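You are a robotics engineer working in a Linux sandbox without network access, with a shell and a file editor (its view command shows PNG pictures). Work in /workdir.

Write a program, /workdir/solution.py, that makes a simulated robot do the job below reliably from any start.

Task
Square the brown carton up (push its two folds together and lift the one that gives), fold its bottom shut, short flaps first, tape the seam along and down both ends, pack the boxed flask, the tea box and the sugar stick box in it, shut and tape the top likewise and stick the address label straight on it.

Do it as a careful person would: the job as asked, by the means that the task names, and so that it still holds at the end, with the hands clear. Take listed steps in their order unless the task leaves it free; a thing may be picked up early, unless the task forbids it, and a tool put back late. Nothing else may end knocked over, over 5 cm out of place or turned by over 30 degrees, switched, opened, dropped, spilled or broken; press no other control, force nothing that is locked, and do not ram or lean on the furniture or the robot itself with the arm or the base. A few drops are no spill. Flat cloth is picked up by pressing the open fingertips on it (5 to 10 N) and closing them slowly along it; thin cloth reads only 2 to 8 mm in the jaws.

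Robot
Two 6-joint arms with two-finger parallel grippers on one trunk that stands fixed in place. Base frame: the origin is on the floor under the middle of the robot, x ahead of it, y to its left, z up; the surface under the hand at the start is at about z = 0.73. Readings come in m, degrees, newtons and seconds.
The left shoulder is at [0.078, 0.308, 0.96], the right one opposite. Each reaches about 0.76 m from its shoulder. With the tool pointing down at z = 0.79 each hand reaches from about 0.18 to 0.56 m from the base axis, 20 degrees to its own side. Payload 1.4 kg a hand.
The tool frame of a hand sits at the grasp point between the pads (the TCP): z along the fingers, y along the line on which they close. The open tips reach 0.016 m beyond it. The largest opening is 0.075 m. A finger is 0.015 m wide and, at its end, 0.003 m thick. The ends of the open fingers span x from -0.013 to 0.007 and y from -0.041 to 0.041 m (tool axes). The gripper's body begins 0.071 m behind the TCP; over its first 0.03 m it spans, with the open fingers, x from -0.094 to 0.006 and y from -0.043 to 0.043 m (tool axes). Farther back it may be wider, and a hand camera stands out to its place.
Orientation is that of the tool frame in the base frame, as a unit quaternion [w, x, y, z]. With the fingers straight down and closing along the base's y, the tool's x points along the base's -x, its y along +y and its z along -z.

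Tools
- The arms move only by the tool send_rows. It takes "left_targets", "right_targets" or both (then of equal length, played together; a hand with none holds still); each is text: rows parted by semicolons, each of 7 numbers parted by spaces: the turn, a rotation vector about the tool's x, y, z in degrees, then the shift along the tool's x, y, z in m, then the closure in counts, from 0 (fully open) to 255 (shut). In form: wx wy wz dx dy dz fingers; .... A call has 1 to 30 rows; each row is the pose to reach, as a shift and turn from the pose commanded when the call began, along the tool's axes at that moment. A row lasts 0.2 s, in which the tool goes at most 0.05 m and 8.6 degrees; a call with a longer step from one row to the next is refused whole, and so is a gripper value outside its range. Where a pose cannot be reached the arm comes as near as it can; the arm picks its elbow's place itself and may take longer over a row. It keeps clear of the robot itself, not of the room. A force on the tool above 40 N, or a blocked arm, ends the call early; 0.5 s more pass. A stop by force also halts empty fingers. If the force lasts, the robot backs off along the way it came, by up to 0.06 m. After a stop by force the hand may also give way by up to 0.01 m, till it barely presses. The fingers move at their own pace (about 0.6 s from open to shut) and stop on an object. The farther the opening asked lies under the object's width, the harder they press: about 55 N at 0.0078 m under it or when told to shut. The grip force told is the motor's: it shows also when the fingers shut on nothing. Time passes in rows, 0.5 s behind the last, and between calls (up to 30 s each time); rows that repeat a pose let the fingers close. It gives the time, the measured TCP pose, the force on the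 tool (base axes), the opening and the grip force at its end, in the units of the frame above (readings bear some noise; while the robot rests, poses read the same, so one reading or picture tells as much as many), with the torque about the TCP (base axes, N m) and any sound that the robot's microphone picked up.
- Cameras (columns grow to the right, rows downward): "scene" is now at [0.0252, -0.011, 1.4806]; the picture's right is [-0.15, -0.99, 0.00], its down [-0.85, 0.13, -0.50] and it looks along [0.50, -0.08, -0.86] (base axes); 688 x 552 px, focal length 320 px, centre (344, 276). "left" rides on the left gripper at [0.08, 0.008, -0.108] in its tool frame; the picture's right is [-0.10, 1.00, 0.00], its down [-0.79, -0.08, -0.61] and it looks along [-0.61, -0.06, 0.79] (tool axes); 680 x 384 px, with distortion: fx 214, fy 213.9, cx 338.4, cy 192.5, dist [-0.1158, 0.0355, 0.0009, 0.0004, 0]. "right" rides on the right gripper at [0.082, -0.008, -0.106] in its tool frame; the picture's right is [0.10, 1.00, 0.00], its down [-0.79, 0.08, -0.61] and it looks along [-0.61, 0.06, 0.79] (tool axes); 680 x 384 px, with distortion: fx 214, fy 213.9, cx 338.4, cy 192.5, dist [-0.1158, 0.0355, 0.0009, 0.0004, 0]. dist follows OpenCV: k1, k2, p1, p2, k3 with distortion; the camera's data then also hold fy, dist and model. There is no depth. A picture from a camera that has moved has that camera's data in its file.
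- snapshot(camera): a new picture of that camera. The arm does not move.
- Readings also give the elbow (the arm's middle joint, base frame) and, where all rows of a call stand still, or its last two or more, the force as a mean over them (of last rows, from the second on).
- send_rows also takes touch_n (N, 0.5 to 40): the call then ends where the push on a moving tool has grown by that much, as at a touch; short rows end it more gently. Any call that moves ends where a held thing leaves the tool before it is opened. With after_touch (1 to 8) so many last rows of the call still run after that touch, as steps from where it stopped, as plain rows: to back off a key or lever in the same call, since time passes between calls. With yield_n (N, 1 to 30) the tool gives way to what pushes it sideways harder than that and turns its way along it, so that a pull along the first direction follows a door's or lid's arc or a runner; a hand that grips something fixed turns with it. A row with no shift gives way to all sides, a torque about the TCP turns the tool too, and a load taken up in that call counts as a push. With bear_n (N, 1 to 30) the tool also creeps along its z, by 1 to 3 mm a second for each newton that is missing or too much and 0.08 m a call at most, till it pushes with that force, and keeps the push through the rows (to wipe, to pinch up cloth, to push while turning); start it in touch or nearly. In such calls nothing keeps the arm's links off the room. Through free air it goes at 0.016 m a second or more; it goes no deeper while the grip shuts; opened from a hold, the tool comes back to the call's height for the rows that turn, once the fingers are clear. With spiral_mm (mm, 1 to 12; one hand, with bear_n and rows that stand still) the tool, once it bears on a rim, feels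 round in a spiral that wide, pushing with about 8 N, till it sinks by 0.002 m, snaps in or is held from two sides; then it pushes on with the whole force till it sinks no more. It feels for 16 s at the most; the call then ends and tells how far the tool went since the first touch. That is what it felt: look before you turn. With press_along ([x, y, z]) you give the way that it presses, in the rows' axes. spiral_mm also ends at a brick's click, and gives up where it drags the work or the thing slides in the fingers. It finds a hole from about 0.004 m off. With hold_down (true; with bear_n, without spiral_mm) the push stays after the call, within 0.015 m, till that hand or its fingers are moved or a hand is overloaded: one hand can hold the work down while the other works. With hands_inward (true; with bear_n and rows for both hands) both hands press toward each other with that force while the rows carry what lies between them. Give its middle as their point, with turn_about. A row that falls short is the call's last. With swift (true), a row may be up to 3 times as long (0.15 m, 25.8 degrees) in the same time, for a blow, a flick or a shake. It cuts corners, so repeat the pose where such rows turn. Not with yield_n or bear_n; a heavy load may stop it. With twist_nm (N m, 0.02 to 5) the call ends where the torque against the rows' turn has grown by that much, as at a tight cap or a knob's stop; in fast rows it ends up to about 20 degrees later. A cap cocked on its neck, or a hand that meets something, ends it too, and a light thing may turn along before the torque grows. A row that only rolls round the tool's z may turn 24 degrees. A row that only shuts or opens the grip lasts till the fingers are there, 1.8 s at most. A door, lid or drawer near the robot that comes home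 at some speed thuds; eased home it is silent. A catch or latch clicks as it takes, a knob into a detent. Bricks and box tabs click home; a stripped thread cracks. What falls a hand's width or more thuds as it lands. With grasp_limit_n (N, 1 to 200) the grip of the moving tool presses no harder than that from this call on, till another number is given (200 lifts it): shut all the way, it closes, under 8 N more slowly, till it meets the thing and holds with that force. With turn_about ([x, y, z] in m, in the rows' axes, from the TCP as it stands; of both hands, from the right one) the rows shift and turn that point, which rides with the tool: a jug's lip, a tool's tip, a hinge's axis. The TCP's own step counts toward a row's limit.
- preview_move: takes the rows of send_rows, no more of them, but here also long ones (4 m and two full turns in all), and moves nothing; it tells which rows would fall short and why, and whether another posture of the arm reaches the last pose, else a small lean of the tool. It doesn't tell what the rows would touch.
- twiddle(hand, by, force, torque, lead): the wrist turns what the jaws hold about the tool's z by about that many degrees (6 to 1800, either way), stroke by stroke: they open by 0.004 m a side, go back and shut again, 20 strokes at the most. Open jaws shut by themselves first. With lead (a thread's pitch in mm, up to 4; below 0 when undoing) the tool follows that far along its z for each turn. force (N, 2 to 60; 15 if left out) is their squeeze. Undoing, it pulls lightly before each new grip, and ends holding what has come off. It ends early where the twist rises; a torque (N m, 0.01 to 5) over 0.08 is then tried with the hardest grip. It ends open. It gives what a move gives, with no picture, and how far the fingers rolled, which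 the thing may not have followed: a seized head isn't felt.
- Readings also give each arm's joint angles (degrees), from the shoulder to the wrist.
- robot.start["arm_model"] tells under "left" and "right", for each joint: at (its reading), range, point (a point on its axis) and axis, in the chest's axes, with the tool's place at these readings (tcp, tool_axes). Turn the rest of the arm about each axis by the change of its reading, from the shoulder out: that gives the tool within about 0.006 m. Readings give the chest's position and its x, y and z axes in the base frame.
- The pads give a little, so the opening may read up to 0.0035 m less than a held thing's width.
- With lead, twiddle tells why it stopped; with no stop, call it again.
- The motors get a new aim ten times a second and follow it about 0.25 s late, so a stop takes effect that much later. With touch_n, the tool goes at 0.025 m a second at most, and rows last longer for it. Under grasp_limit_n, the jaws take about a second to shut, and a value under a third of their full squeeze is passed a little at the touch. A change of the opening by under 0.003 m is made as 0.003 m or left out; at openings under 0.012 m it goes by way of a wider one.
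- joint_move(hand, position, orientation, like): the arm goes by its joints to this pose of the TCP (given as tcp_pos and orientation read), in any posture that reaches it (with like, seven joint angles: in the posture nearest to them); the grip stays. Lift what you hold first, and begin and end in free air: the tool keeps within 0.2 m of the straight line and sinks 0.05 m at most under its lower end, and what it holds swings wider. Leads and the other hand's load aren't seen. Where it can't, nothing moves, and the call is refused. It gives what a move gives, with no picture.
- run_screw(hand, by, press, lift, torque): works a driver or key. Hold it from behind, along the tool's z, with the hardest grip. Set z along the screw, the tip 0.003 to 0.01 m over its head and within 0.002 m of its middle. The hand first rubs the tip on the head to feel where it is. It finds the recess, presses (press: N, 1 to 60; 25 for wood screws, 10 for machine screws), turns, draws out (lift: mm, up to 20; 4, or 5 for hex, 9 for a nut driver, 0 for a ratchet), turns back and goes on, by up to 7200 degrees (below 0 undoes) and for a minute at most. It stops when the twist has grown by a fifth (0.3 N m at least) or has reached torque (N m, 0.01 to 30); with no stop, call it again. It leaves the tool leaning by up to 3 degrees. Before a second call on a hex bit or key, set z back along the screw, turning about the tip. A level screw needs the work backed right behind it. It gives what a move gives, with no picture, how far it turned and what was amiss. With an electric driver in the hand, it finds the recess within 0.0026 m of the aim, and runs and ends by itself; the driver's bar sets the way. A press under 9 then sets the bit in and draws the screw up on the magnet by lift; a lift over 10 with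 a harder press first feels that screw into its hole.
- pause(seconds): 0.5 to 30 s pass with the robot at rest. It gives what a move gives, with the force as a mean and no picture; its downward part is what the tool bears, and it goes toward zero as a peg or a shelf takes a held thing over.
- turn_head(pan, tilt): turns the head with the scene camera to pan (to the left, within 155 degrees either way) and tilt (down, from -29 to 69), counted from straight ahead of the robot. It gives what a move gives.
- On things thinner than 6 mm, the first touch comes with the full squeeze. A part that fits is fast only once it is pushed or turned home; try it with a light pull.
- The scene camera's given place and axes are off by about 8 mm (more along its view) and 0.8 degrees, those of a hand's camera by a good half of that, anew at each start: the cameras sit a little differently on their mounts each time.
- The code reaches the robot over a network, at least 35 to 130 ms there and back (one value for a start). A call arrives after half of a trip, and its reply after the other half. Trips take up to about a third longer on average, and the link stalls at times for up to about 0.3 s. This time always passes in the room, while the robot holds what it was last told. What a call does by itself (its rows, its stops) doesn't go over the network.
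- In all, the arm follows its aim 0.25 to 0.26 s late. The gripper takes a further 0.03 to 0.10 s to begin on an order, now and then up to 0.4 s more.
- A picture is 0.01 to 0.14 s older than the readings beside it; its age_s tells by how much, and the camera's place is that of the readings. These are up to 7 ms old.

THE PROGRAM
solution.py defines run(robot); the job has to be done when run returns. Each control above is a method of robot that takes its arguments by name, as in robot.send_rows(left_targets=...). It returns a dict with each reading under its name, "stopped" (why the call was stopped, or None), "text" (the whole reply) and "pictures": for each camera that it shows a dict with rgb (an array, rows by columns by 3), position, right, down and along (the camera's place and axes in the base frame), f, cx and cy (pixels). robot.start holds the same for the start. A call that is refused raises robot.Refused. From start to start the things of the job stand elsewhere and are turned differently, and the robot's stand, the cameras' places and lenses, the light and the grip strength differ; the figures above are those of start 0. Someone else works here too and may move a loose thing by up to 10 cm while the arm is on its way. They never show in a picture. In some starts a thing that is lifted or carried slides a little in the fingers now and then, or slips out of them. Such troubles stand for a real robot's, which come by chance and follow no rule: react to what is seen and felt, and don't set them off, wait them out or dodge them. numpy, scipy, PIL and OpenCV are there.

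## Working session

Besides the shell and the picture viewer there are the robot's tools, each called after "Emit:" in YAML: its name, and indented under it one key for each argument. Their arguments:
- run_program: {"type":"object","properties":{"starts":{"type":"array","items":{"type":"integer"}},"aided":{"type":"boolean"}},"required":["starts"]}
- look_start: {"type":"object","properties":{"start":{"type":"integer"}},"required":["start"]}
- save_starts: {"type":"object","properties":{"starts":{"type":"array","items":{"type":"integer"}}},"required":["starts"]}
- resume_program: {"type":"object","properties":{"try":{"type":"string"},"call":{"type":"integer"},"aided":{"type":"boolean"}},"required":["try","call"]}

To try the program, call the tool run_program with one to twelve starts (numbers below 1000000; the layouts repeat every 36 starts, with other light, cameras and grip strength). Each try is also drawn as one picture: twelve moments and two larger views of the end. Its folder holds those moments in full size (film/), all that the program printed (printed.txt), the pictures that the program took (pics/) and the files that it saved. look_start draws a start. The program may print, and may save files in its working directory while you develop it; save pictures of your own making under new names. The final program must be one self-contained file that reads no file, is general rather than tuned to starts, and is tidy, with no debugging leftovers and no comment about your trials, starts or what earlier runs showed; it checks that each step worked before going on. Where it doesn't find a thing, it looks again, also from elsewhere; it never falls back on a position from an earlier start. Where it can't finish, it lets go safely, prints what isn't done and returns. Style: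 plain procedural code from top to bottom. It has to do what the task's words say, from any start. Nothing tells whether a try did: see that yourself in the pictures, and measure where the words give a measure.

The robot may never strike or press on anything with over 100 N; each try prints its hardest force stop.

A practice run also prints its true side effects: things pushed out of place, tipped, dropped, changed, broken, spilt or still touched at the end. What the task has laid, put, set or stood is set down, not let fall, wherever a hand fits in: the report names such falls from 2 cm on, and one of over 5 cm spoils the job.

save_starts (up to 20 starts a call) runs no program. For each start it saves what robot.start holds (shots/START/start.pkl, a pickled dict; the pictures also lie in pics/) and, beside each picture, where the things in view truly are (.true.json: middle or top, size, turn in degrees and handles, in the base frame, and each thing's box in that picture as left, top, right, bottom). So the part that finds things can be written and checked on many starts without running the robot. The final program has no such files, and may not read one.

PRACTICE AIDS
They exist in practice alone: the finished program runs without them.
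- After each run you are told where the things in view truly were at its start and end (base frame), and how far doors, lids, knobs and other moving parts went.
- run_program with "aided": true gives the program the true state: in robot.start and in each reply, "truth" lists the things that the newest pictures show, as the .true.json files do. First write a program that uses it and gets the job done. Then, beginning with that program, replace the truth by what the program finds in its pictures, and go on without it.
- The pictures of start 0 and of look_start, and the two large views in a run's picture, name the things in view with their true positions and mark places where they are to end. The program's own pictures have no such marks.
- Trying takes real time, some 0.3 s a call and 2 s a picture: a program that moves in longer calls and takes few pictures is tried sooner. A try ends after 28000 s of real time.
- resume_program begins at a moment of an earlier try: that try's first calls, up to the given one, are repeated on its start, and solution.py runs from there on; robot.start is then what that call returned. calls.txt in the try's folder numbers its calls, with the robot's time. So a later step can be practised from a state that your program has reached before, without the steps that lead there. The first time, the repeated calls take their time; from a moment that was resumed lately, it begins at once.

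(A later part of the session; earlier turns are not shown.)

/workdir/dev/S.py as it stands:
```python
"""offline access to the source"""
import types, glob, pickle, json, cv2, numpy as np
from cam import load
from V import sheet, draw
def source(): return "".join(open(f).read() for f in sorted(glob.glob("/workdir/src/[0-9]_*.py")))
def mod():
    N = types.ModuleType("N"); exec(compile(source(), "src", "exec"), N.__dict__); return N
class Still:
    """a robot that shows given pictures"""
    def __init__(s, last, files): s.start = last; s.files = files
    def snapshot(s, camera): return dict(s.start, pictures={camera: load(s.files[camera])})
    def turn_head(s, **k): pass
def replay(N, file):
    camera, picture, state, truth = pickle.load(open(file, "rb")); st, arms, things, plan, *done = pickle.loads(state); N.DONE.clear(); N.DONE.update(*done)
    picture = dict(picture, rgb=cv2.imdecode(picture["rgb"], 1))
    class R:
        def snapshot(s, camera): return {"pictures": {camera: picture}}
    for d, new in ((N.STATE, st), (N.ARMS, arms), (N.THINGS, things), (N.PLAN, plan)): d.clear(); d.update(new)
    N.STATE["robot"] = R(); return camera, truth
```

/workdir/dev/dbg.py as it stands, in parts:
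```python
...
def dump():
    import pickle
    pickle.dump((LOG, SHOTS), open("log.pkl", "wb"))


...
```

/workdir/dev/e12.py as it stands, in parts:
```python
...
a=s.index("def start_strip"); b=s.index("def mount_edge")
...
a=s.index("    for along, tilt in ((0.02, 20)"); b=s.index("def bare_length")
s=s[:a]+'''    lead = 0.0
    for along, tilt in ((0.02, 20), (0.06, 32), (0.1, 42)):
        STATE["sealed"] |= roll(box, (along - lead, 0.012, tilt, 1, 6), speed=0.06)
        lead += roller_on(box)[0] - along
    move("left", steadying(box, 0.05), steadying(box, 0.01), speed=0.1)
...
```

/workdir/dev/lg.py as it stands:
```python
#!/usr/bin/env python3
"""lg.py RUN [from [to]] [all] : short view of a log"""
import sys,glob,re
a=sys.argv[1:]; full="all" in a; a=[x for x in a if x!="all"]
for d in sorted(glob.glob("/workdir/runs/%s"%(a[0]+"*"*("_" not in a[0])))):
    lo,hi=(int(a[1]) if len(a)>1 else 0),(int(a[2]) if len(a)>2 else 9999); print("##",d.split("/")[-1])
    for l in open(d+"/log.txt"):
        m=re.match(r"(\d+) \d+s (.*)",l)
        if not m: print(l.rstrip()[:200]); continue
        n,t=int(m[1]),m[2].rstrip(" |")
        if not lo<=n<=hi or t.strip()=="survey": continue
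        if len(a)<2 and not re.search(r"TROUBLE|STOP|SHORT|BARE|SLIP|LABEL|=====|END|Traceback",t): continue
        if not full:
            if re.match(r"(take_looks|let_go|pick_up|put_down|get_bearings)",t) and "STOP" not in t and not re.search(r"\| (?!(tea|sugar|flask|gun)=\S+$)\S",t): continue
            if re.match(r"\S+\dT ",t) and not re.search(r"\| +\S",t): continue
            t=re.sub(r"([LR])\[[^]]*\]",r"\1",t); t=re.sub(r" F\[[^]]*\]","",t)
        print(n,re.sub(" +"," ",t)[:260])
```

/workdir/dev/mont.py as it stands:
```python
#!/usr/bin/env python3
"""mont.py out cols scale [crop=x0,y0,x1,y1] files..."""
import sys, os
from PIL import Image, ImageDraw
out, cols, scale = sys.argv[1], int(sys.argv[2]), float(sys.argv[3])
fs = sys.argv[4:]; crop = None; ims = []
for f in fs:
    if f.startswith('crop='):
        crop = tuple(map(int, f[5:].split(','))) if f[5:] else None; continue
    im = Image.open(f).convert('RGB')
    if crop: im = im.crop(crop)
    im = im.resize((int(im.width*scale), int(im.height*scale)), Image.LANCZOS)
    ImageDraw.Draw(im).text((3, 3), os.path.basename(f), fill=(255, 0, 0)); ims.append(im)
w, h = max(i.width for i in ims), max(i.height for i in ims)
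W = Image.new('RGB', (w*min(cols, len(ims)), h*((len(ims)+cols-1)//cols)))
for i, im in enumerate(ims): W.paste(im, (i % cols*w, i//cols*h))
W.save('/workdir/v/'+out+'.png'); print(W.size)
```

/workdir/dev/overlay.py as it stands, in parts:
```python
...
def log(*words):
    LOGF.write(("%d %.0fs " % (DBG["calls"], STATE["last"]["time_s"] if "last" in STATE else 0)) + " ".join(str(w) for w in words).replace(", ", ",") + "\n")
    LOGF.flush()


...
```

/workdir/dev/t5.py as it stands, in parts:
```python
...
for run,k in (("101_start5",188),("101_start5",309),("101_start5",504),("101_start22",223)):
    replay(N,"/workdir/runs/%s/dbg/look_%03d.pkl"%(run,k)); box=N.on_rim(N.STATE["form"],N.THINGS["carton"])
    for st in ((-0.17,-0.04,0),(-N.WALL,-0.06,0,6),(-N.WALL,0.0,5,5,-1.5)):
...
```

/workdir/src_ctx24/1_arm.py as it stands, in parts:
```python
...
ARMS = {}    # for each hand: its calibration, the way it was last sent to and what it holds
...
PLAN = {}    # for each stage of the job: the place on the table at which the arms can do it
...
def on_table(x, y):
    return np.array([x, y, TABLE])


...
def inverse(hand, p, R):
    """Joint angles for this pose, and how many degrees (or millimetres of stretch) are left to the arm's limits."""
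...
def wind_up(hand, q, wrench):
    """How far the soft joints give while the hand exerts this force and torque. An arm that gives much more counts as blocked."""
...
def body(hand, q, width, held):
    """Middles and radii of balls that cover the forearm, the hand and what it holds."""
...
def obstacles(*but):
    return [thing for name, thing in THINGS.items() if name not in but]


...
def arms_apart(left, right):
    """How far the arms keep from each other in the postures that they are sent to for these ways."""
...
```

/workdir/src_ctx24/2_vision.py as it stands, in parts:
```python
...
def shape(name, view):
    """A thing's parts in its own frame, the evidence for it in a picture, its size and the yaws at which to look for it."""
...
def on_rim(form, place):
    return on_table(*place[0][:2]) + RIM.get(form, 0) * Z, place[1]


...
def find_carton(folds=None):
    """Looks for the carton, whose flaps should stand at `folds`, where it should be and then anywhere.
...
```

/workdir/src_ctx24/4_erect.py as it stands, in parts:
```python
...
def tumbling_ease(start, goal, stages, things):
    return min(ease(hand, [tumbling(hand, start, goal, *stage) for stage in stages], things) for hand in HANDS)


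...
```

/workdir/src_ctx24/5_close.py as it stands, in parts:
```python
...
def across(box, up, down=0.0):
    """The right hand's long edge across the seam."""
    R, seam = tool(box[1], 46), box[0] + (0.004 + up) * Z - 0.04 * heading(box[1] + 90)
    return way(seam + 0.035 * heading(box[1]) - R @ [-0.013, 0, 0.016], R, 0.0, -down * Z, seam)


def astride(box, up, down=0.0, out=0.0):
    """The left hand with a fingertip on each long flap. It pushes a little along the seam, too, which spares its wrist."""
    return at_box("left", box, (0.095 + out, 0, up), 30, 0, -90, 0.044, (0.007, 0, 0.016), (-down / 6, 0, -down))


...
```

View /workdir/v/b189.png

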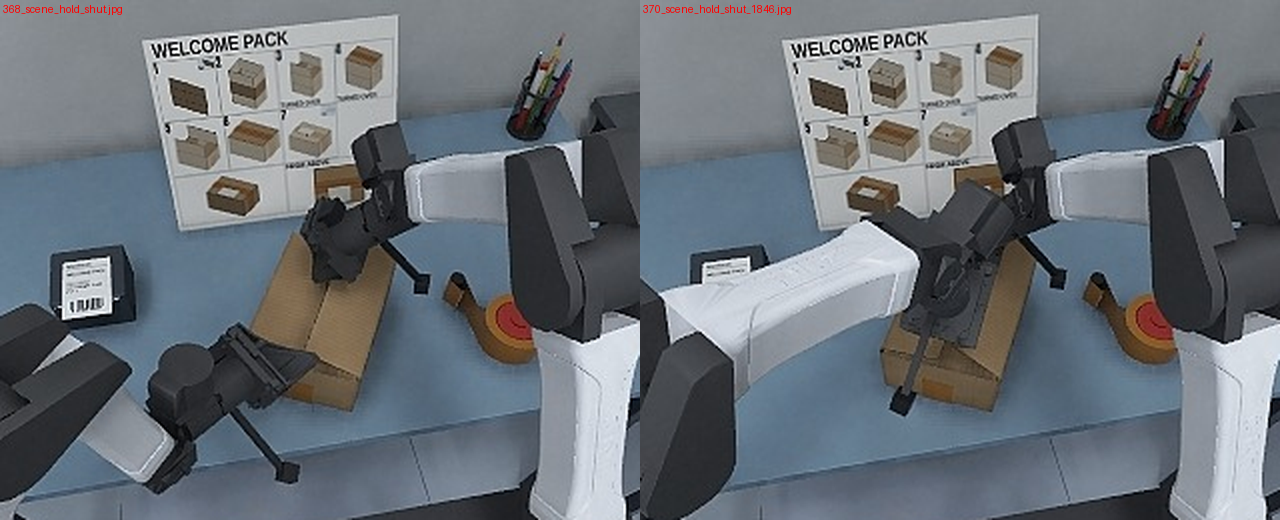

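```bash
cd /workdir && ls runs/127_start121 runs/127_start121/dbg | head; ls runs/122_start83 | head; cat dev/fc.py | head -30; ls dev
```

```text
runs/127_start121:
calls.txt
dbg
film
film.png
log.txt
pics
printed.txt
solution.py

calls.txt
dbg
film.png
log.txt
printed.txt
solution.py
"""fc.py RUN:CALL ... : replays find_carton on saved looks and draws the result"""
from S import *
import sys
N=mod(); ims=[]
for arg in sys.argv[1:]:
    run,_,ks=arg.partition(":")
    for k in ks.split(","):
        cam,T=replay(N,glob.glob(f"/workdir/runs/{run}*/dbg/look_{int(k):03d}.pkl")[0])
        N.STATE.setdefault("drawings",False); last={}; lo=N.locate
        def locate(*a): last["x"],last["m"]=lo(*a); return last["x"],last["m"]
        N.locate=locate
        try: N.find_carton()
        except N.Trouble as e: print(e)
        N.locate=lo; x=last["x"]; form=N.STATE["form"]
        tr=""
        if "C" in T and "back wall" in T:
            mid=(np.array(T["C"]["centre"])+T["back wall"]["centre"])/2; tr="err %s %.0f"%(((x[:2]-mid[:2])*1000).round(),N.wrap(x[2]-T["C"]["yaw"]-90,180))
        print(run,k,form,"m%.2f"%last["m"],(x[:2]*1000).round(),x[2:].round(),tr,{n:round(t["now"]) for n,t in T.items() if "now" in t})
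        v=N.look(); w=dict(v,rgb=np.where(v["hidden"][...,None],v["rgb"]//2+np.uint8([60,0,0]),v["rgb"]))
        u=N.project(v,np.r_[x[:2],.83]).astype(int); c=(u[0]-100,u[1]-100,u[0]+100,u[1]+100)
        ims.append(draw(N,w,N.posed(N.carton_parts(form,x[3],x[4:]),*x[:3]),c,2.2))
        e=N.tinted(v,N.BROWN); e=np.where(np.isnan(e)[...,None],[0,0,200],(np.nan_to_num(e)[...,None]*127+128)*np.ones(3)).astype(np.uint8)
        ims.append(draw(N,dict(v,rgb=e),[N.posed(N.carton_parts(form,x[3],x[4:]),*x[:3])[0][:1]],c,2.2))
sheet(ims,4)
S.py
V.py
base.py
bl.py
bl2.py
bl3.py
build.sh
build2.sh
cal.py
cam.py
cams.pkl
cc.py
close.py
coll.py
colours.py
dbg.py
dbg2.py
dry.py
e1.py
e11.py
e12.py
e13.py
e14.py
e15.py
e16.py
e17.py
ed.py
ends.py
ex1.py
ex10.py
ex11.py
ex12.py
ex13.py
ex14.py
ex15.py
ex16.py
ex17.py
ex18.py
ex19.py
ex2.py
ex20.py
ex21.py
ex22.py
ex23.py
ex24.py
ex25.py
ex26.py
ex27.py
ex28.py
ex29.py
ex3.py
ex30.py
ex31.py
ex32.py
ex33.py
ex34.py
ex35.py
ex36.py
ex37.py
ex38.py
ex39.py
ex4.py
ex40.py
ex41.py
ex42.py
ex43.py
ex44.py
ex5.py
ex6.py
ex7.py
ex8.py
ex9.py
fc.py
ff.py
fingers.py
fingers2.py
first.py
flaps.py
flip.py
ft.py
fttrue.py
g1.py
g2.py
gun.py
gun2.py
gunback.py
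guns.py
gunset.py
h1.py
h2.py
h3.py
h4.py
h5.py
h6.py
h7.py
handerr.py
handerr2.py
held.py
held2.py
held3.py
held4.py
hold.py
hold2.py
incarton.py
kin.py
label.py
layouts.pkl
layouts.py
lf.py
lg.py
lights.py
lookat.py
mk.py
mock.py
mont.py
motion.py
motion2.py
nf.py
ns.py
ns2.py
off.py
overlay.py
pack.py
plate.py
q1.py
q2.py
q3.py
rc.py
rc2.py
sc.py
sc2.py
scan.py
sl.py
slip.py
sq.py
sq2.py
starterr.py
steps.py
steps2.py
steps3.py
steps4.py
steps5.py
steps6.py
su.py
sweep_lf.py
t.py
t1.py
t10.py
t11.py
t12.py
t13.py
t14.py
t2.py
t3.py
t4.py
t5.py
t6.py
t7.py
t8.py
t9.py
tape.py
tapes.py
tp.py
truecam.py
ts.py
unused.py
up.py
up2.py
vis.py
wall_scan.py
x1.py
x2.py
x3.py
x4.py
x5.py
x6.py
x7.py
```

```bash
cd /workdir && cat dev/S.py; cat > dev/ap.py <<'E'
"""arms' clearance at the hand-over on the flaps, in all dev logs"""
from S import *
import re,pickle,sys
N=mod()
rows=[]
for d in sorted(glob.glob("/workdir/runs/1[1-9][0-9]_start*")):
    try: L=open(d+"/log.txt").read().split("\n")
    except OSError: continue
    cal={}
    for i,l in enumerate(L):
        m=re.search(r"calib (\w+) (\[.*?\]) (\[.*?\])",l)
        if m: cal[m[1]]=(np.array(eval(m[2])),np.array(eval(m[3]))/1000)
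        m=re.search(r"carton hold_shut:\d+ (upright|bottom up) \S+ \[(\d+),(-?\d+)\] (-?\d+)",l)
        if m and len(cal)==2 and re.search(r"hold_shut:\d+ \|L\[.*o4\d\.\d \|R e",L[i+1]):
            for h in N.HANDS: N.ARMS[h]={"offset":cal[h][0],"shift":cal[h][1],"trim":np.zeros(6),"held":[]}
            box=N.on_rim(m[1],(N.on_table(int(m[2])/1e3,int(m[3])/1e3),float(m[4])))
            lw,rw=N.astride(box,0.03),N.across(box,0,13)
            true=N.arms_apart(lw,rw)
            def bodies(wind):
                out=[]
                for h,(p,R,w,wr) in zip(N.HANDS,(lw,rw)):
                    q=N.inverse(h,p,R)[0]; q=q-cal[h][0]+wind*N.wind_up(h,q,wr)
                    mid,rad=N.body(h,q,w,()); out.append((mid-cal[h][1],rad))
                (a,b),(c,e)=out; D=np.linalg.norm(a[:,None]-c,axis=-1)-b[:,None]-e
                return round(1000*D.min()),np.unravel_index(D.argmin(),D.shape)
            rows.append((bodies(0)[0],d[14:],m[1],m[2],m[3],m[4],round(true*1000),bodies(0),bodies(1),"STOP" in L[i+1], "SHORT" in L[i+1]))
for r in sorted(rows)[:25]: print(*[tuple(map(int,np.r_[x[0],x[1]])) if isinstance(x,tuple) else x for x in r])
print(len(rows), np.percentile([r[0] for r in rows],[10,50,90]))
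E
cd dev && python3 ap.py
```

```text
"""offline access to the source"""
import types, glob, pickle, json, cv2, numpy as np
from cam import load
from V import sheet, draw
def source(): return "".join(open(f).read() for f in sorted(glob.glob("/workdir/src/[0-9]_*.py")))
def mod():
    N = types.ModuleType("N"); exec(compile(source(), "src", "exec"), N.__dict__); return N
class Still:
    """a robot that shows given pictures"""
    def __init__(s, last, files): s.start = last; s.files = files
    def snapshot(s, camera): return dict(s.start, pictures={camera: load(s.files[camera])})
    def turn_head(s, **k): pass
def replay(N, file):
    camera, picture, state, truth = pickle.load(open(file, "rb")); st, arms, things, plan, *done = pickle.loads(state); N.DONE.clear(); N.DONE.update(*done)
    picture = dict(picture, rgb=cv2.imdecode(picture["rgb"], 1))
    class R:
        def snapshot(s, camera): return {"pictures": {camera: picture}}
    for d, new in ((N.STATE, st), (N.ARMS, arms), (N.THINGS, things), (N.PLAN, plan)): d.clear(); d.update(new)
    N.STATE["robot"] = R(); return camera, truth
19 115_start32 bottom up 454 -119 67 43 (19, 14, 17) (22, 14, 17) False False
20 111_start32 bottom up 461 -120 68 44 (20, 14, 17) (22, 14, 17) False False
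21 115_start70 bottom up 465 -141 60 44 (21, 14, 17) (29, 14, 17) False False
21 116_start32 bottom up 458 -118 67 44 (21, 14, 17) (22, 14, 17) False False
21 134_start140 bottom up 456 -118 67 43 (21, 14, 17) (23, 14, 17) False False
22 110_start32 bottom up 458 -117 68 44 (22, 14, 17) (24, 14, 17) False False
22 115_start70 upright 459 -171 58 35 (22, 14, 17) (22, 14, 17) False False
23 122_start106 bottom up 463 -125 66 43 (23, 14, 17) (32, 18, 5) False False
24 111_start35 bottom up 470 -102 60 47 (24, 14, 17) (31, 14, 17) False False
24 116_start32 upright 467 -129 62 38 (24, 14, 17) (20, 14, 17) False False
25 122_start106 upright 461 -175 58 35 (25, 14, 17) (26, 14, 17) False False
25 122_start107 bottom up 472 -78 59 49 (25, 14, 17) (34, 14, 17) False False
26 111_start35 upright 474 -131 63 38 (26, 14, 17) (25, 14, 17) False False
26 115_start71 bottom up 463 -116 68 44 (26, 14, 17) (32, 14, 17) False False
26 122_start92 bottom up 490 -116 61 47 (26, 14, 17) (38, 18, 5) False False
26 127_start132 bottom up 481 -95 62 47 (26, 14, 17) (39, 18, 5) False False
26 139_start189 bottom up 485 -125 59 47 (26, 14, 17) (30, 18, 5) False False
27 110_start12 bottom up 466 -143 59 45 (27, 14, 17) (36, 14, 17) False False
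27 111_start12 bottom up 463 -144 60 44 (27, 14, 17) (34, 14, 17) False False
27 115_start71 upright 472 -127 57 40 (27, 14, 17) (30, 14, 17) False False
27 116_start38 bottom up 465 -96 58 49 (27, 14, 17) (45, 14, 17) False False
27 139_start189 upright 501 -160 60 40 (27, 14, 17) (25, 18, 5) True False
28 111_start12 upright 499 -152 62 40 (28, 14, 17) (32, 14, 17) False False
28 115_start55 bottom up 460 -141 61 43 (28, 14, 17) (34, 14, 17) False False
28 116_start43 bottom up 486 -84 61 48 (28, 14, 17) (42, 18, 5) False False
161 [26. 34. 44.]
```

```bash
cd /workdir/dev && cat > ap.py <<'E'
"""arms' clearance at the hand-over on the flaps, in all dev logs"""
from S import *
import re,pickle,sys
N=mod()
rows=[]
for d in sorted(glob.glob("/workdir/runs/1[0-9][0-9]_start*")):
    try: L=open(d+"/log.txt").read().split("\n")
    except OSError: continue
    cal={}
    for i,l in enumerate(L):
        m=re.search(r"calib (\w+) (\[.*?\]) (\[.*?\])",l)
        if m: cal[m[1]]=(np.array(eval(m[2])),np.array(eval(m[3]))/1000)
        m=re.search(r"carton hold_shut:\d+ (upright|bottom up) \S+ \[(\d+),(-?\d+)\] (-?\d+)",l)
        if m and len(cal)==2 and re.search(r"hold_shut:\d+ \|L\[.*o4\d\.\d \|R e",L[i+1]):
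            rows.append((d[14:],m[1],(int(m[2])/1e3,int(m[3])/1e3,float(m[4])),cal,"STOP" in L[i+1]))
pickle.dump(rows,open("/workdir/dev/handover.pkl","wb"))
def D(row,wind,read):
    _,form,(x,y,yaw),cal,_=row
    for h in N.HANDS: N.ARMS[h]={"offset":cal[h][0],"shift":cal[h][1],"trim":np.zeros(6),"held":[]}
    box=N.on_rim(form,(N.on_table(x,y),yaw)); out=[]
    for h,(p,R,w,wr) in zip(N.HANDS,(N.astride(box,0.04),N.across(box,0,13))):
        q=N.inverse(h,p,R)[0]; q=q-read*cal[h][0]+wind*N.wind_up(h,q,wr)
        mid,rad=N.body(h,q,w,()); out.append((mid-read*cal[h][1],rad))
    (a,b),(c,e)=out; return 1000*(np.linalg.norm(a[:,None]-c,axis=-1)-b[:,None]-e)
stop=np.array([r[4] for r in rows])
for wind in (0,1):
  for read in (0,1):
    A=np.array([D(r,wind,read) for r in rows]); print("wind",wind,"read",read)
    res=[]
    for i in range(A.shape[1]):
        for j in range(A.shape[2]):
            s=A[stop,i,j].max()
            if s<75: res.append(((A[~stop,i,j]<=s).sum(),i,j,round(s),round(A[~stop,i,j].min()),round(np.median(A[~stop,i,j]))))
    for r in sorted(res)[:5]: print("  ",*r)
print(len(rows),stop.sum())
E
python3 ap.py
```

```text
wind 0 read 0
   33 18 5 55 54 55
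   52 7 3 57 41 62
   53 7 4 48 38 51
   69 7 5 57 54 58
   115 18 4 66 57 65
wind 0 read 1
   0 18 5 36 36 51
   0 19 5 66 66 80
   1 6 4 70 68 83
   1 14 5 64 63 78
   1 17 5 70 68 83
wind 1 read 0
   22 14 5 64 60 65
   23 13 20 70 69 73
   23 18 5 42 40 44
   24 8 17 56 56 61
   24 13 6 68 68 72
wind 1 read 1
   0 8 17 38 39 57
   0 11 6 69 69 89
   0 11 19 52 53 72
   0 11 20 70 71 90
   0 12 6 58 59 79
217 4
```

```bash
cd /workdir && python3 dev/lg.py 139_start185 200 262 all | cut -c1-200; python3 dev/lg.py 139_start185 436 452 all| cut -c1-220; python3 dev/lg.py 139_start185 0 30 all | grep calib
```

```text
## 139_start185
200 hold_shut:1850 |L e[1,-1,-4] r1 F[-4,2,16] o43.9 |R[499,-148,980] e[-1,2,-3] r1 F[-1,0,-2] o0.0
201 hold_shut:1851T |L e[1,-1,-4] r1 F[-4,2,16] o43.9 |R[202,-561,1021] e[2,-1,1] r1 F[1,-1,0] o75.0
202  carton hold_shut:1853 bottom up 0.84 [461,-141] 59 sh-7
203 pick_up:1110T |L e[1,-1,-4] r1 F[-3,2,17] o43.9 |R[408,-541,819] e[-2,0,3] r0 F[-4,4,0] o75.0
204  find [gun 0.76 [416,-479] 66 err [1,11] -0]
205 pick_up:1119 |L e[1,-1,-4] r1 F[-3,2,16] o43.9 |R[409,-542,799] e[-1,-1,3] r1 F[-3,2,1] o75.0
206 pick_up:1121 |L e[1,-1,-4] r1 F[-3,1,16] o43.9 |R[411,-542,756] e[1,0,0] r0 F[-2,1,1] o75.0
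207 pick_up:1127 |L e[1,-1,-4] r1 F[-3,2,17] o43.9 |R[412,-542,755] e[2,0,-1] r1 F[0,0,1] o21.8
208 pick_up:1133 |L e[1,-1,-4] r1 F[-3,3,16] o43.9 |R[411,-541,823] e[1,1,-8] r1 F[0,0,-5] o21.8 | gun=[412,-489,827,69,0]
209  find [flask 0.00 ]
209  find [tea 0.00 ]
210 start_strip:1959T |L e[1,-1,-4] r1 F[-4,1,17] o43.9 |R[637,-242,1065] e[0,0,-9] r1 F[11,-2,-1] o21.8 | gun=[644,-261,1007,130,90]
211  SLIP [-2,0,-10] -2.1 err[5,7,5] tilt 89.6 err[1,1,3] tilt 91.7 true 91
212 start_strip:1961 |L e[1,-1,-4] r1 F[-3,2,17] o43.9 |R[629,-226,1050] e[0,-1,-6] r1 F[1,-2,-3] o21.8 | gun=[637,-247,993,-157,89]
213 meet_wall:1940 |L e[1,-1,-4] r1 F[-2,2,17] o43.9 |R[612,-216,1057] e[0,0,1] r0 F[4,-1,-2] o21.8 ro[-137,0,-59] | gun=[622,-238,1001,-108,89]
214 meet_wall:1942 |L e[1,-1,-4] r1 F[-2,2,16] o43.9 |R[608,-213,1057] e[-4,3,1] r1 F[1,-3,-6] o21.8 ro[-126,-1,-58] | gun=[618,-235,1001,-150,89]
215 meet_wall:1942 |L e[1,-1,-4] r1 F[-2,3,17] o43.9 |R[608,-212,1057] e[-5,3,1] r2 F[8,-4,-4] o21.8 ro[-125,0,-58]
216 meet_wall:1947 |L e[1,-1,-4] r1 F[-3,3,17] o43.9 |R[596,-205,1098] e[-1,1,6] r1 F[1,-2,-5] o21.8 ro[-125,3,-20] | gun=[610,-229,1043,-43,89] rip
217 mount_edge:1977 |L e[1,-1,-4] r1 F[-3,3,18] o43.9 |R[582,-197,1125] e[-6,5,12] r1 F[2,-1,-4] o21.8 ro[-118,4,7] | gun=[599,-221,1072,-33,90]
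218 mount_edge:1977 |L e[1,-1,-4] r1 F[-2,2,16] o43.9 |R[565,-189,1126] e[-22,15,8] r7 F[-2,-1,-4] o21.8 ro[-78,-1,10] | gun=[576,-209,1071,178,90]
219 mount_edge:1982 |L e[1,-1,-4] r1 F[-3,2,16] o43.9 |R[534,-172,1126] e[-7,4,-5] r3 F[2,0,3] o21.8 ro[-63,-5,8] | gun=[549,-195,1076,-45,88] snap,rip
220 run_strip:1991 |L e[1,-1,-4] r1 F[-3,2,17] o43.9 |R[539,-174,1127] e[-8,3,-4] r3 F[-2,1,0] o21.8 ro[-70,-5,8] | gun=[553,-196,1077,-49,88]
221 run_strip:1991 |L e[1,-1,-4] r1 F[-3,3,16] o43.9 |R[546,-175,1127] e[-8,3,-4] r3 F[-3,1,-1] o21.8 ro[-76,-2,9] | gun=[560,-196,1077,-49,88] rip
222 run_strip:1991 |L e[1,-1,-4] r1 F[-2,3,17] o43.9 |R[551,-176,1127] e[-9,4,-4] r3 F[-3,2,-1] o21.8 ro[-81,0,9] | gun=[565,-196,1077,-48,88]
223 run_strip:1991 |L e[1,-1,-4] r1 F[-3,3,17] o43.9 |R[557,-178,1127] e[-8,5,-4] r3 F[-4,2,0] o21.8 ro[-87,1,9] | gun=[571,-199,1077,-48,88]
224 run_strip:1991 |L e[1,-1,-4] r1 F[-2,2,16] o43.9 |R[561,-181,1128] e[-8,6,-3] r3 F[-3,0,0] o21.8 ro[-93,1,9] | gun=[576,-202,1077,-48,88] rip
225 run_strip:1991 |L e[1,-1,-4] r1 F[-3,3,16] o43.9 |R[566,-185,1128] e[-8,6,-3] r3 F[-1,1,1] o21.8 ro[-99,0,9] | gun=[580,-206,1077,-48,88]
226 run_strip:1991 |L e[1,-1,-4] r1 F[-3,2,18] o43.9 |R[572,-189,1128] e[-8,5,-3] r3 F[-6,3,-3] o21.8 ro[-106,-1,10] | gun=[586,-209,1077,-49,88]
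227 run_strip:1995 |L e[1,-1,-4] r1 F[-4,2,17] o43.9 |R[529,-164,1127] e[-4,2,-4] r2 F[2,-1,4] o21.8 ro[-59,0,8] | gun=[545,-188,1077,-46,88] rip
228 run_strip:1996 |L e[1,-1,-4] r1 F[-2,2,17] o43.9 |R[500,-148,1126] e[-4,0,-5] r2 F[4,-1,4] o21.8 ro[-26,-2,7] | gun=[516,-171,1077,-48,88] rip
229 run_strip:1998 |L[444,43,988] e[1,0,-2] r0 F[3,-2,1] o0.0 |R e[-4,1,-5] r2 F[2,-1,3] o21.8
230 run_strip:2001 |R[414,-95,1122] e[-7,2,-6] r3 F[4,-1,4] o21.8 ro[30,-1,5] | gun=[438,-122,1081,-37,88] rip,rip
231 run_strip:2001 |R[355,-60,1110] e[-6,1,-6] r3 F[0,0,2] o21.8 ro[58,0,3] | gun=[386,-90,1078,-34,88] rip
232 run_strip:2001 |R[294,-24,1094] e[-5,1,-6] r2 F[2,2,3] o21.8 ro[98,1,3] | gun=[329,-55,1071,-33,88] rip
233 steady:1887 |L[487,-71,947] e[-2,1,-4] r1 F[4,-2,0] o0.0 |R e[-5,1,-6] r2 F[1,0,2] o21.8
234 steady:1888 |L[488,-71,938] e[-1,1,2] r0 F[6,-4,5] o0.0 |R e[-5,1,-6] r2 F[0,0,1] o21.8
235 steady:1891 |L[486,-70,934] e[-3,2,-4] r1 F[-1,1,12] o0.0 |R e[-5,1,-6] r2 F[1,1,1] o21.8
236 end_strip:2014 |L e[-3,3,-4] r1 F[0,0,12] o0.0 |R[276,-14,1088] e[-4,0,-5] r2 F[2,0,0] o21.8 ro[108,0,2] | gun=[311,-46,1067,-33,88] rip
237 end_strip:2014 |L e[-3,3,-4] r1 F[1,0,12] o0.0 |R[266,-9,1086] e[-6,1,-6] r2 F[0,-1,0] o21.8 ro[119,1,1] | gun=[301,-40,1066,-32,88]
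238 end_strip:2014 |L e[-3,3,-4] r1 F[0,0,11] o0.0 |R[251,-3,1065] e[-11,2,-27] r6 F[2,0,-2] o21.8 ro[141,-12,-24] | gun=[285,-35,1042,-36,84]
239 end_strip:2015 |L e[-3,3,-4] r1 F[0,0,11] o0.0 |R[260,0,1046] e[7,-9,4] r4 F[-3,4,-2] o21.8 ro[117,0,-30] | C=[423,-225,866,-28,90] gun=[292,-32,1028,-34,88] rip
240 end_strip:2019 |L e[-3,3,-4] r1 F[0,0,11] o0.0 |R[260,0,1048] e[7,-9,0] r4 F[-3,2,-6] o21.8 ro[117,-1,-27]
241 end_strip:2019 |L e[-3,3,-4] r1 F[0,0,12] o0.0 |R[259,0,1054] e[7,-10,0] r4 F[-4,0,-6] o21.8 ro[117,-1,-22] | gun=[292,-32,1036,-34,88] rip
242 end_strip:2019 |L e[-3,3,-4] r1 F[0,0,12] o0.0 |R[260,0,1059] e[7,-10,-1] r4 F[-3,1,-6] o21.8 ro[117,-1,-16] | gun=[292,-32,1042,-35,88]
243 end_strip:2023 |L e[-3,3,-4] r1 F[0,0,11] o0.0 |R[260,1,1014] e[7,-10,2] r4 F[-3,2,-2] o21.8 ro[117,0,-62] | gun=[293,-32,996,-34,88] rip
244 end_strip:2024 |L e[-3,3,-4] r1 F[0,0,11] o0.0 |R[314,-28,1049] e[7,-7,7] r4 F[-5,1,-7] o21.8 ro[112,10,-59] | C=[435,-230,866,-27,90] gun=[339,-55,1014,-33,89] snap
245 end_strip:2025 |L e[-3,3,-4] r1 F[0,0,12] o0.0 |R[281,-15,1082] e[-1,-1,0] r1 F[1,-1,-6] o21.8 ro[158,5,-30] | gun=[308,-42,1045,-33,88]
246 end_strip:2026 |L e[-3,3,-4] r1 F[0,0,12] o0.0 |R[307,-35,1160] e[-3,-1,1] r0 F[1,3,-2] o21.8 ro[161,1,42] | gun=[326,-57,1117,-36,88]
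247 run_strip:2006 |L[438,46,991] e[0,0,0] r0 F[5,-2,1] o0.0 |R e[-3,-1,1] r0 F[-1,0,-4] o21.8
248 put_down:1143T |R[416,-537,823] e[3,-1,2] r1 F[-3,5,-4] o21.8 | gun=[419,-485,828,66,1]
249  find [flask 0.71 [516,317] -8 err [1,2] 1]
249  find [tea 0.58 [618,188] 1 err [24,4] -1]
250 put_down:1147 |R[413,-537,762] e[-1,-1,1] r0 F[0,1,-3] o21.8 | in=[474,-152,911,-27,0] gun=[416,-484,767,66,1]
251 put_down:1151 |R[413,-538,753] e[0,-2,11] r0 F[-2,2,5] o21.8 | gun=[416,-484,760,65,2]
252 put_down:1155 |R[413,-538,754] e[0,-1,8] r0 F[0,1,0] o46.8
253 put_down:1156 |R[410,-535,811] e[-4,1,-5] r1 F[2,-3,0] o46.8
254 shut_and_tape:2090T |L[202,561,1019] e[2,1,-1] r0 F[0,2,0] o74.8
255 shut_and_tape:2090T |R[204,-560,1021] e[4,0,1] r0 F[0,0,0] o74.8
256  carton missing_tape:2046 bottom up 0.85 [482,-156] 63 sh-2 err [8,-4] 0
257  BARE 0
258 missing_tape:2048T |R[657,-247,999] e[-4,-2,2] r0 F[3,-1,1] o74.8
259  BARE 30
260 missing_tape:2050T |R[202,-560,1020] e[2,0,0] r1 F[2,-2,1] o74.8
260 TROUBLE shut_and_tape:2091 the tape has a gap
262  carton recognise_carton:974 bottom up 0.84 [482,-156] 63 sh-1 err [8,-4] 0 bottom up:0.80 bottom up:0.84
262 ===== 3 shut and tape the bottom real 606s
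## 139_start185
436  BARE 0
437 missing_tape:2048T |R[593,-253,956] e[0,-1,-1] r0 F[6,-4,0] o74.8
438  BARE 0
439 missing_tape:2050T |R[204,-561,1020] e[4,-1,0] r1 F[2,-3,3] o74.8
439 ===== 4 lay it on its end real 1073s
440  carton prepare:2431 bottom up 0.79 [401,-195] 73 sh1 err [4,-2] 0
441  survey [flask 0.75 [516,317] -9 err [1,2] 0] [tea 0.70 [594,187] 3 err [0,3] 1]
441  plan lift=[481,-195]73(0.8) 0.2s
442  carton lay_on_end:1622 bottom up 0.79 [401,-195] 73 sh1 err [4,-2] 0
443 lay_on_end:1628T |L[304,-42,904] e[-1,2,0] r0 F[0,1,3] o75.0
444 SHORT lay_on_end:1628 right row 8 (row 8: the arm would meet the robot's body; short by 0.029 m and 6.0 degrees)
445 SHORT lay_on_end:1628 right row 1 (row 1: the arm would meet the robot's body; short by 0.034 m and 7.0 degrees)
446 SHORT lay_on_end:1628 right row 1 (row 1: the arm would meet the robot's body; short by 0.027 m and 6.0 degrees)
446 lay_on_end:1628T |R[264,-339,949] e[19,-69,32] r17 F[1,-1,0] o74.8
447 let_go:1197 |L[277,6,941] e[1,-1,1] r0 F[2,-3,-1] o75.0
448 let_go:1197 |R[221,-353,1007] e[-1,2,-2] r0 F[1,2,-1] o74.8
449 stand_back:2490T |L[202,558,1020] e[2,-2,0] r0 F[0,-1,0] o75.0
451 stand_back:2490T |R[200,-558,1021] e[0,2,1] r0 F[0,2,-2] o74.8
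452  carton recognise_carton:974 bottom up 0.79 [401,-195] 73 sh0 err [4,-2] 0 upright:0.81 bottom up:0.79 on end:0.68
452 ===== 4 lay it on its end real 1093s
18  calib left [0.3,-0.2,0.5,1.5,1.5,2.0] [7,2,1] [-1,4,-5,2,-1,-4]
30  calib right [0.5,-1.4,0.1,-2.4,1.9,3.8] [-9,3,-8] [0,0,0,-6,8,1]
```

```bash
cd /workdir && cat > dev/le.py <<'E'
from S import *
N=mod()
replay(N,"/workdir/runs/139_start185/dbg/look_442.pkl")
start=N.find_carton(); things=N.obstacles("carton")
print(start, N.PLAN["lift"], N.tumbling_ease(start,start,N.HIGH_HOLD,things), N.tumbling_ease(N.PLAN["lift"],N.PLAN["lift"],N.HIGH_HOLD,things))
import re
for d in sorted(glob.glob("/workdir/runs/1[2-3][0-9]_start*")):
    try: L=open(d+"/log.txt").read().split("\n")
    except OSError: continue
    for i,l in enumerate(L):
        m=re.search(r"^(\d+) .*carton lay_on_end:\d+ bottom up \S+ \[(\d+),(-?\d+)\] (-?\d+)",l)
        if m:
            try: replay(N,d+"/dbg/look_%03d.pkl"%int(m[1]))
            except Exception as e: break
            s=N.on_rim("bottom up",(N.on_table(int(m[2])/1e3,int(m[3])/1e3),float(m[4])))
            print(d[14:],m[2],m[3],m[4],"%.2f"%N.tumbling_ease(s,s,N.HIGH_HOLD,N.obstacles("carton")),"SHORT" in " ".join(L[i:i+5]))
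            break
E
cd dev && python3 le.py; cd ..; for s in 189 187 186; do python3 dev/lg.py 139_start$s 0 999 all | grep -A22 "pack the sugar" | grep -E "pack:" | cut -c1-200; echo; done
```

```text
(array([ 0.4012234 , -0.19483512,  0.917     ]), np.float64(73.41382460067342)) (array([ 0.48125983, -0.19491244,  0.73      ]), np.float64(73.46172823576086)) -0.8269884431030935 1.0
120_start95 486 -159 65 1.00 False
122_start83 456 -147 70 0.98 False
122_start85 479 -173 62 1.00 False
127_start121 488 -158 65 1.00 False
127_start123 480 -159 64 1.00 False
127_start126 492 -161 64 1.00 False
127_start131 472 -156 65 1.00 False
127_start132 499 -107 66 1.00 False
127_start133 485 -155 65 1.00 False
127_start134 484 -151 64 1.00 False
127_start135 490 -154 63 1.00 False
127_start136 502 -122 66 1.00 False
127_start137 471 -154 65 1.00 False
127_start138 464 -173 64 1.00 False
127_start139 461 -134 71 1.00 False
134_start140 470 -128 70 1.00 False
134_start146 464 -154 63 0.85 False
134_start150 478 -142 67 1.00 False
134_start153 510 -139 63 1.00 False
134_start154 478 -151 63 1.00 False
134_start157 484 -178 64 1.00 False
135_start146 463 -154 63 0.85 False
135_start150 500 -138 65 1.00 False
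139_start185 401 -195 73 -0.88 True
139_start186 498 -137 65 1.00 False
139_start187 471 -155 63 1.00 False
139_start189 510 -145 64 1.00 False
313  carton pack:2150 upright 0.84 [436,47] 46 sh1 err [1,3] -0
314 pack:2155T |L[487,-2,997] e[0,2,3] r1 F[-2,1,-2] o44.3 | sugar=[476,12,982,-44,1]
316 pack:2157 |L[487,-1,965] e[0,2,-4] r1 F[2,-1,0] o44.3 | sugar=[475,13,950,-44,1]
317 pack:2160 |L[470,-23,869] e[1,-1,8] r1 F[3,-3,0] o44.3 | sugar=[459,-9,854,-44,8]
318 pack:2162 |L[461,-48,812] e[11,-8,28] r4 F[-3,2,6] o44.3 | flask=[486,68,764,-41,0] in=[435,36,738,139,0] tea=[439,34,763,137,5] sugar=[452,-34,802,-47,17] lt=-8
319 pack:2162 |L[445,-49,792] e[3,0,8] r1 F[-4,4,0] o44.3 | tea=[438,35,758,137,0] sugar=[435,-35,782,-47,19] lt=-2
320 pack:2165 |L[448,-48,788] e[4,0,8] r1 F[2,-1,-1] o44.3 | sugar=[438,-32,778,-47,19]
321 pack:2167 |L[450,-51,784] e[6,-3,14] r2 F[-1,2,0] o44.2 | sugar=[441,-35,774,-47,19]
322 pack:2171 |L[451,-40,811] e[-1,-2,-3] r1 F[-1,0,-2] o51.2 | tea=[439,39,758,138,0] sugar=[437,-36,755,-47,0]
323 pack:2176 |L[487,-6,993] e[0,-2,5] r1 F[1,-1,0] o39.2
324 pack:2177T |L[201,561,1020] e[1,1,0] r0 F[3,3,1] o75.0

322  carton pack:2150 upright 0.83 [321,-122] 36 sh-1 err [3,-2] 0
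323 pack:2155T |L[366,-179,1000] e[2,1,6] r1 F[1,-4,0] o44.2 | sugar=[341,-160,983,-54,0]
325 pack:2157 |L[362,-178,958] e[-2,2,-10] r1 F[0,-1,-1] o44.2 | sugar=[336,-152,934,-54,4]
326 pack:2160 |L[347,-199,876] e[4,-4,14] r2 F[0,2,-1] o44.2 | sugar=[325,-181,861,-54,9]
327 pack:2162 |L[328,-214,794] e[6,-3,10] r1 F[0,1,-1] o44.2 | flask=[375,-110,764,131,0] in=[316,-126,738,129,0] tea=[319,-131,758,127,0] sugar=[305,-196,779,-54,17]
328 pack:2165 |L[329,-214,794] e[6,-5,14] r2 F[1,1,0] o44.2
329 pack:2167 |L[330,-215,785] e[6,-6,15] r2 F[-3,5,1] o44.2 | sugar=[307,-198,770,-54,18]
330 pack:2171 |L[335,-207,819] e[2,-5,5] r1 F[1,-2,-1] o51.2 | sugar=[303,-200,755,-48,0]
331 pack:2176 |L[365,-181,997] e[1,-1,8] r1 F[-2,2,0] o39.3
332 pack:2177T |L[203,563,1021] e[3,3,1] r0 F[-1,0,-2] o75.0

317  carton pack:2150 upright 0.84 [438,49] 50 sh1 err [-1,3] 0
318 pack:2155T |L[493,3,996] e[0,0,2] r1 F[-2,2,-2] o44.2 | sugar=[476,18,980,-40,1]
320 pack:2157 |L[493,3,967] e[-1,0,-2] r1 F[2,-1,-1] o44.2 | sugar=[476,18,951,-40,2]
321 pack:2160 |L[479,-17,866] e[2,0,5] r1 F[-4,2,-1] o44.2 | sugar=[463,-3,851,-39,8]
322 pack:2162 |L[473,-45,813] e[12,-9,29] r4 F[-1,2,6] o44.2 | flask=[486,71,764,145,0] in=[439,34,738,145,0] tea=[445,31,762,-38,4] sugar=[460,-30,803,-42,18] lt=-7
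323 pack:2162 |L[456,-48,792] e[3,-2,8] r1 F[-1,0,1] o44.2 | tea=[444,32,758,-39,0] sugar=[442,-32,781,-42,19] lt=-1
324 pack:2165 |L[458,-46,790] e[5,-2,10] r1 F[0,1,0] o44.2
325 pack:2167 |L[461,-48,786] e[7,-4,16] r2 F[-4,3,4] o44.2 | sugar=[448,-33,775,-42,19]
326 pack:2171 |L[461,-35,811] e[-1,0,-3] r1 F[1,0,-1] o51.2 | tea=[442,39,758,-37,0] sugar=[442,-32,755,-40,0]
327 pack:2176 |L[494,2,991] e[1,-1,2] r1 F[-3,3,-2] o39.0
328 pack:2177T |L[202,561,1019] e[2,1,-1] r0 F[0,1,0] o74.9
```

```bash
cd /workdir && ls runs/138_start187/pics | grep png | tr '\n' ' '; echo; awk '{print $1, $2, $4}' runs/138_start187/calls.txt | sed -n 100,330p | grep -v send_rows | tr '\n' ';'
```

```text
000_left.png 000_right.png 000_scene.png 005_scene.png 006_scene.png 007_scene.png 009_left.png 012_left.png 014_left.png 017_left.png 019_left.png 022_scene.png 024_right.png 026_right.png 029_right.png 031_right.png 034_right.png 036_scene.png 037_scene.png 040_left.png 046_scene.png 048_scene.png 055_left.png 061_scene.png 064_scene.png 071_scene.png 073_scene.png 080_scene.png 084_scene.png 101_scene.png 102_scene.png 103_scene.png 104_scene.png 106_scene.png 114_scene.png 115_scene.png 116_scene.png 117_scene.png 119_right.png 125_scene.png 127_scene.png 131_scene.png 135_scene.png 138_scene.png 139_scene.png 140_scene.png 141_scene.png 150_scene.png 155_scene.png 156_scene.png 157_scene.png 158_scene.png 159_scene.png 162_scene.png 172_scene.png 175_scene.png 188_scene.png 196_scene.png 202_scene.png 207_scene.png 209_right.png 214_scene.png 216_scene.png 257_scene.png 264_scene.png 265_scene.png 267_right.png 269_scene.png 270_scene.png 271_scene.png 274_scene.png 276_scene.png 285_scene.png 286_scene.png 287_scene.png 288_scene.png 290_scene.png 297_scene.png 298_scene.png 299_scene.png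 301_left.png 306_scene.png 307_scene.png 309_scene.png 318_scene.png 319_scene.png 321_left.png 326_scene.png 327_scene.png 329_scene.png 338_scene.png 339_scene.png 341_left.png 346_scene.png 347_scene.png 349_scene.png 358_scene.png 359_scene.png 360_scene.png 361_scene.png 364_scene.png 373_scene.png 376_scene.png 388_scene.png 395_scene.png 401_scene.png 406_scene.png 408_right.png 413_scene.png 415_scene.png 458_scene.png 465_scene.png 466_scene.png 468_right.png 470_scene.png 472_right.png 477_scene.png 479_scene.png 485_scene.png 486_scene.png 487_scene.png 488_scene.png 489_scene.png 511_scene.png 512_scene.png 
100 177.1 snapshot;105 183.7 snapshot;107 185.7 snapshot;111 190.6 snapshot;115 194.4 snapshot;118 197.2 snapshot;119 198.0 snapshot;120 198.2 snapshot;121 199.5 snapshot;129 221.1 snapshot;134 229.7 snapshot;135 230.4 snapshot;136 230.6 snapshot;137 230.9 snapshot;138 231.0 snapshot;141 238.7 snapshot;150 260.0 snapshot;153 267.9 snapshot;165 291.5 snapshot;172 311.9 snapshot;178 322.7 snapshot;183 334.2 snapshot;185 338.1 snapshot;190 344.3 snapshot;192 351.2 snapshot;230 412.5 snapshot;237 425.5 snapshot;238 425.7 snapshot;240 429.9 snapshot;242 434.2 snapshot;243 434.4 snapshot;244 434.6 snapshot;247 443.2 snapshot;249 447.3 snapshot;253 456.3 pause;258 468.0 snapshot;259 469.1 snapshot;260 469.2 snapshot;261 469.4 snapshot;263 475.1 snapshot;270 491.7 snapshot;271 492.8 snapshot;272 492.9 snapshot;274 497.3 snapshot;279 503.8 snapshot;280 504.0 snapshot;282 507.9 snapshot;291 526.2 snapshot;292 526.3 snapshot;294 529.2 snapshot;299 535.7 snapshot;300 535.8 snapshot;302 541.6 snapshot;311 559.3 snapshot;312 559.4 snapshot;314 563.3 snapshot;319 570.2 snapshot;320 570.3 snapshot;322 574.2 snapshot;
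```

```bash
cd /workdir && P=runs/138_start187/pics; python3 dev/mont.py b187 4 1.5 crop=380,130,600,330 $P/117_scene.png $P/125_scene.png $P/127_scene.png $P/131_scene.png $P/135_scene.png $P/138_scene.png $P/139_scene.png $P/140_scene.png $P/141_scene.png $P/150_scene.png $P/155_scene.png $P/158_scene.png
```

```text
(1320, 900)
```

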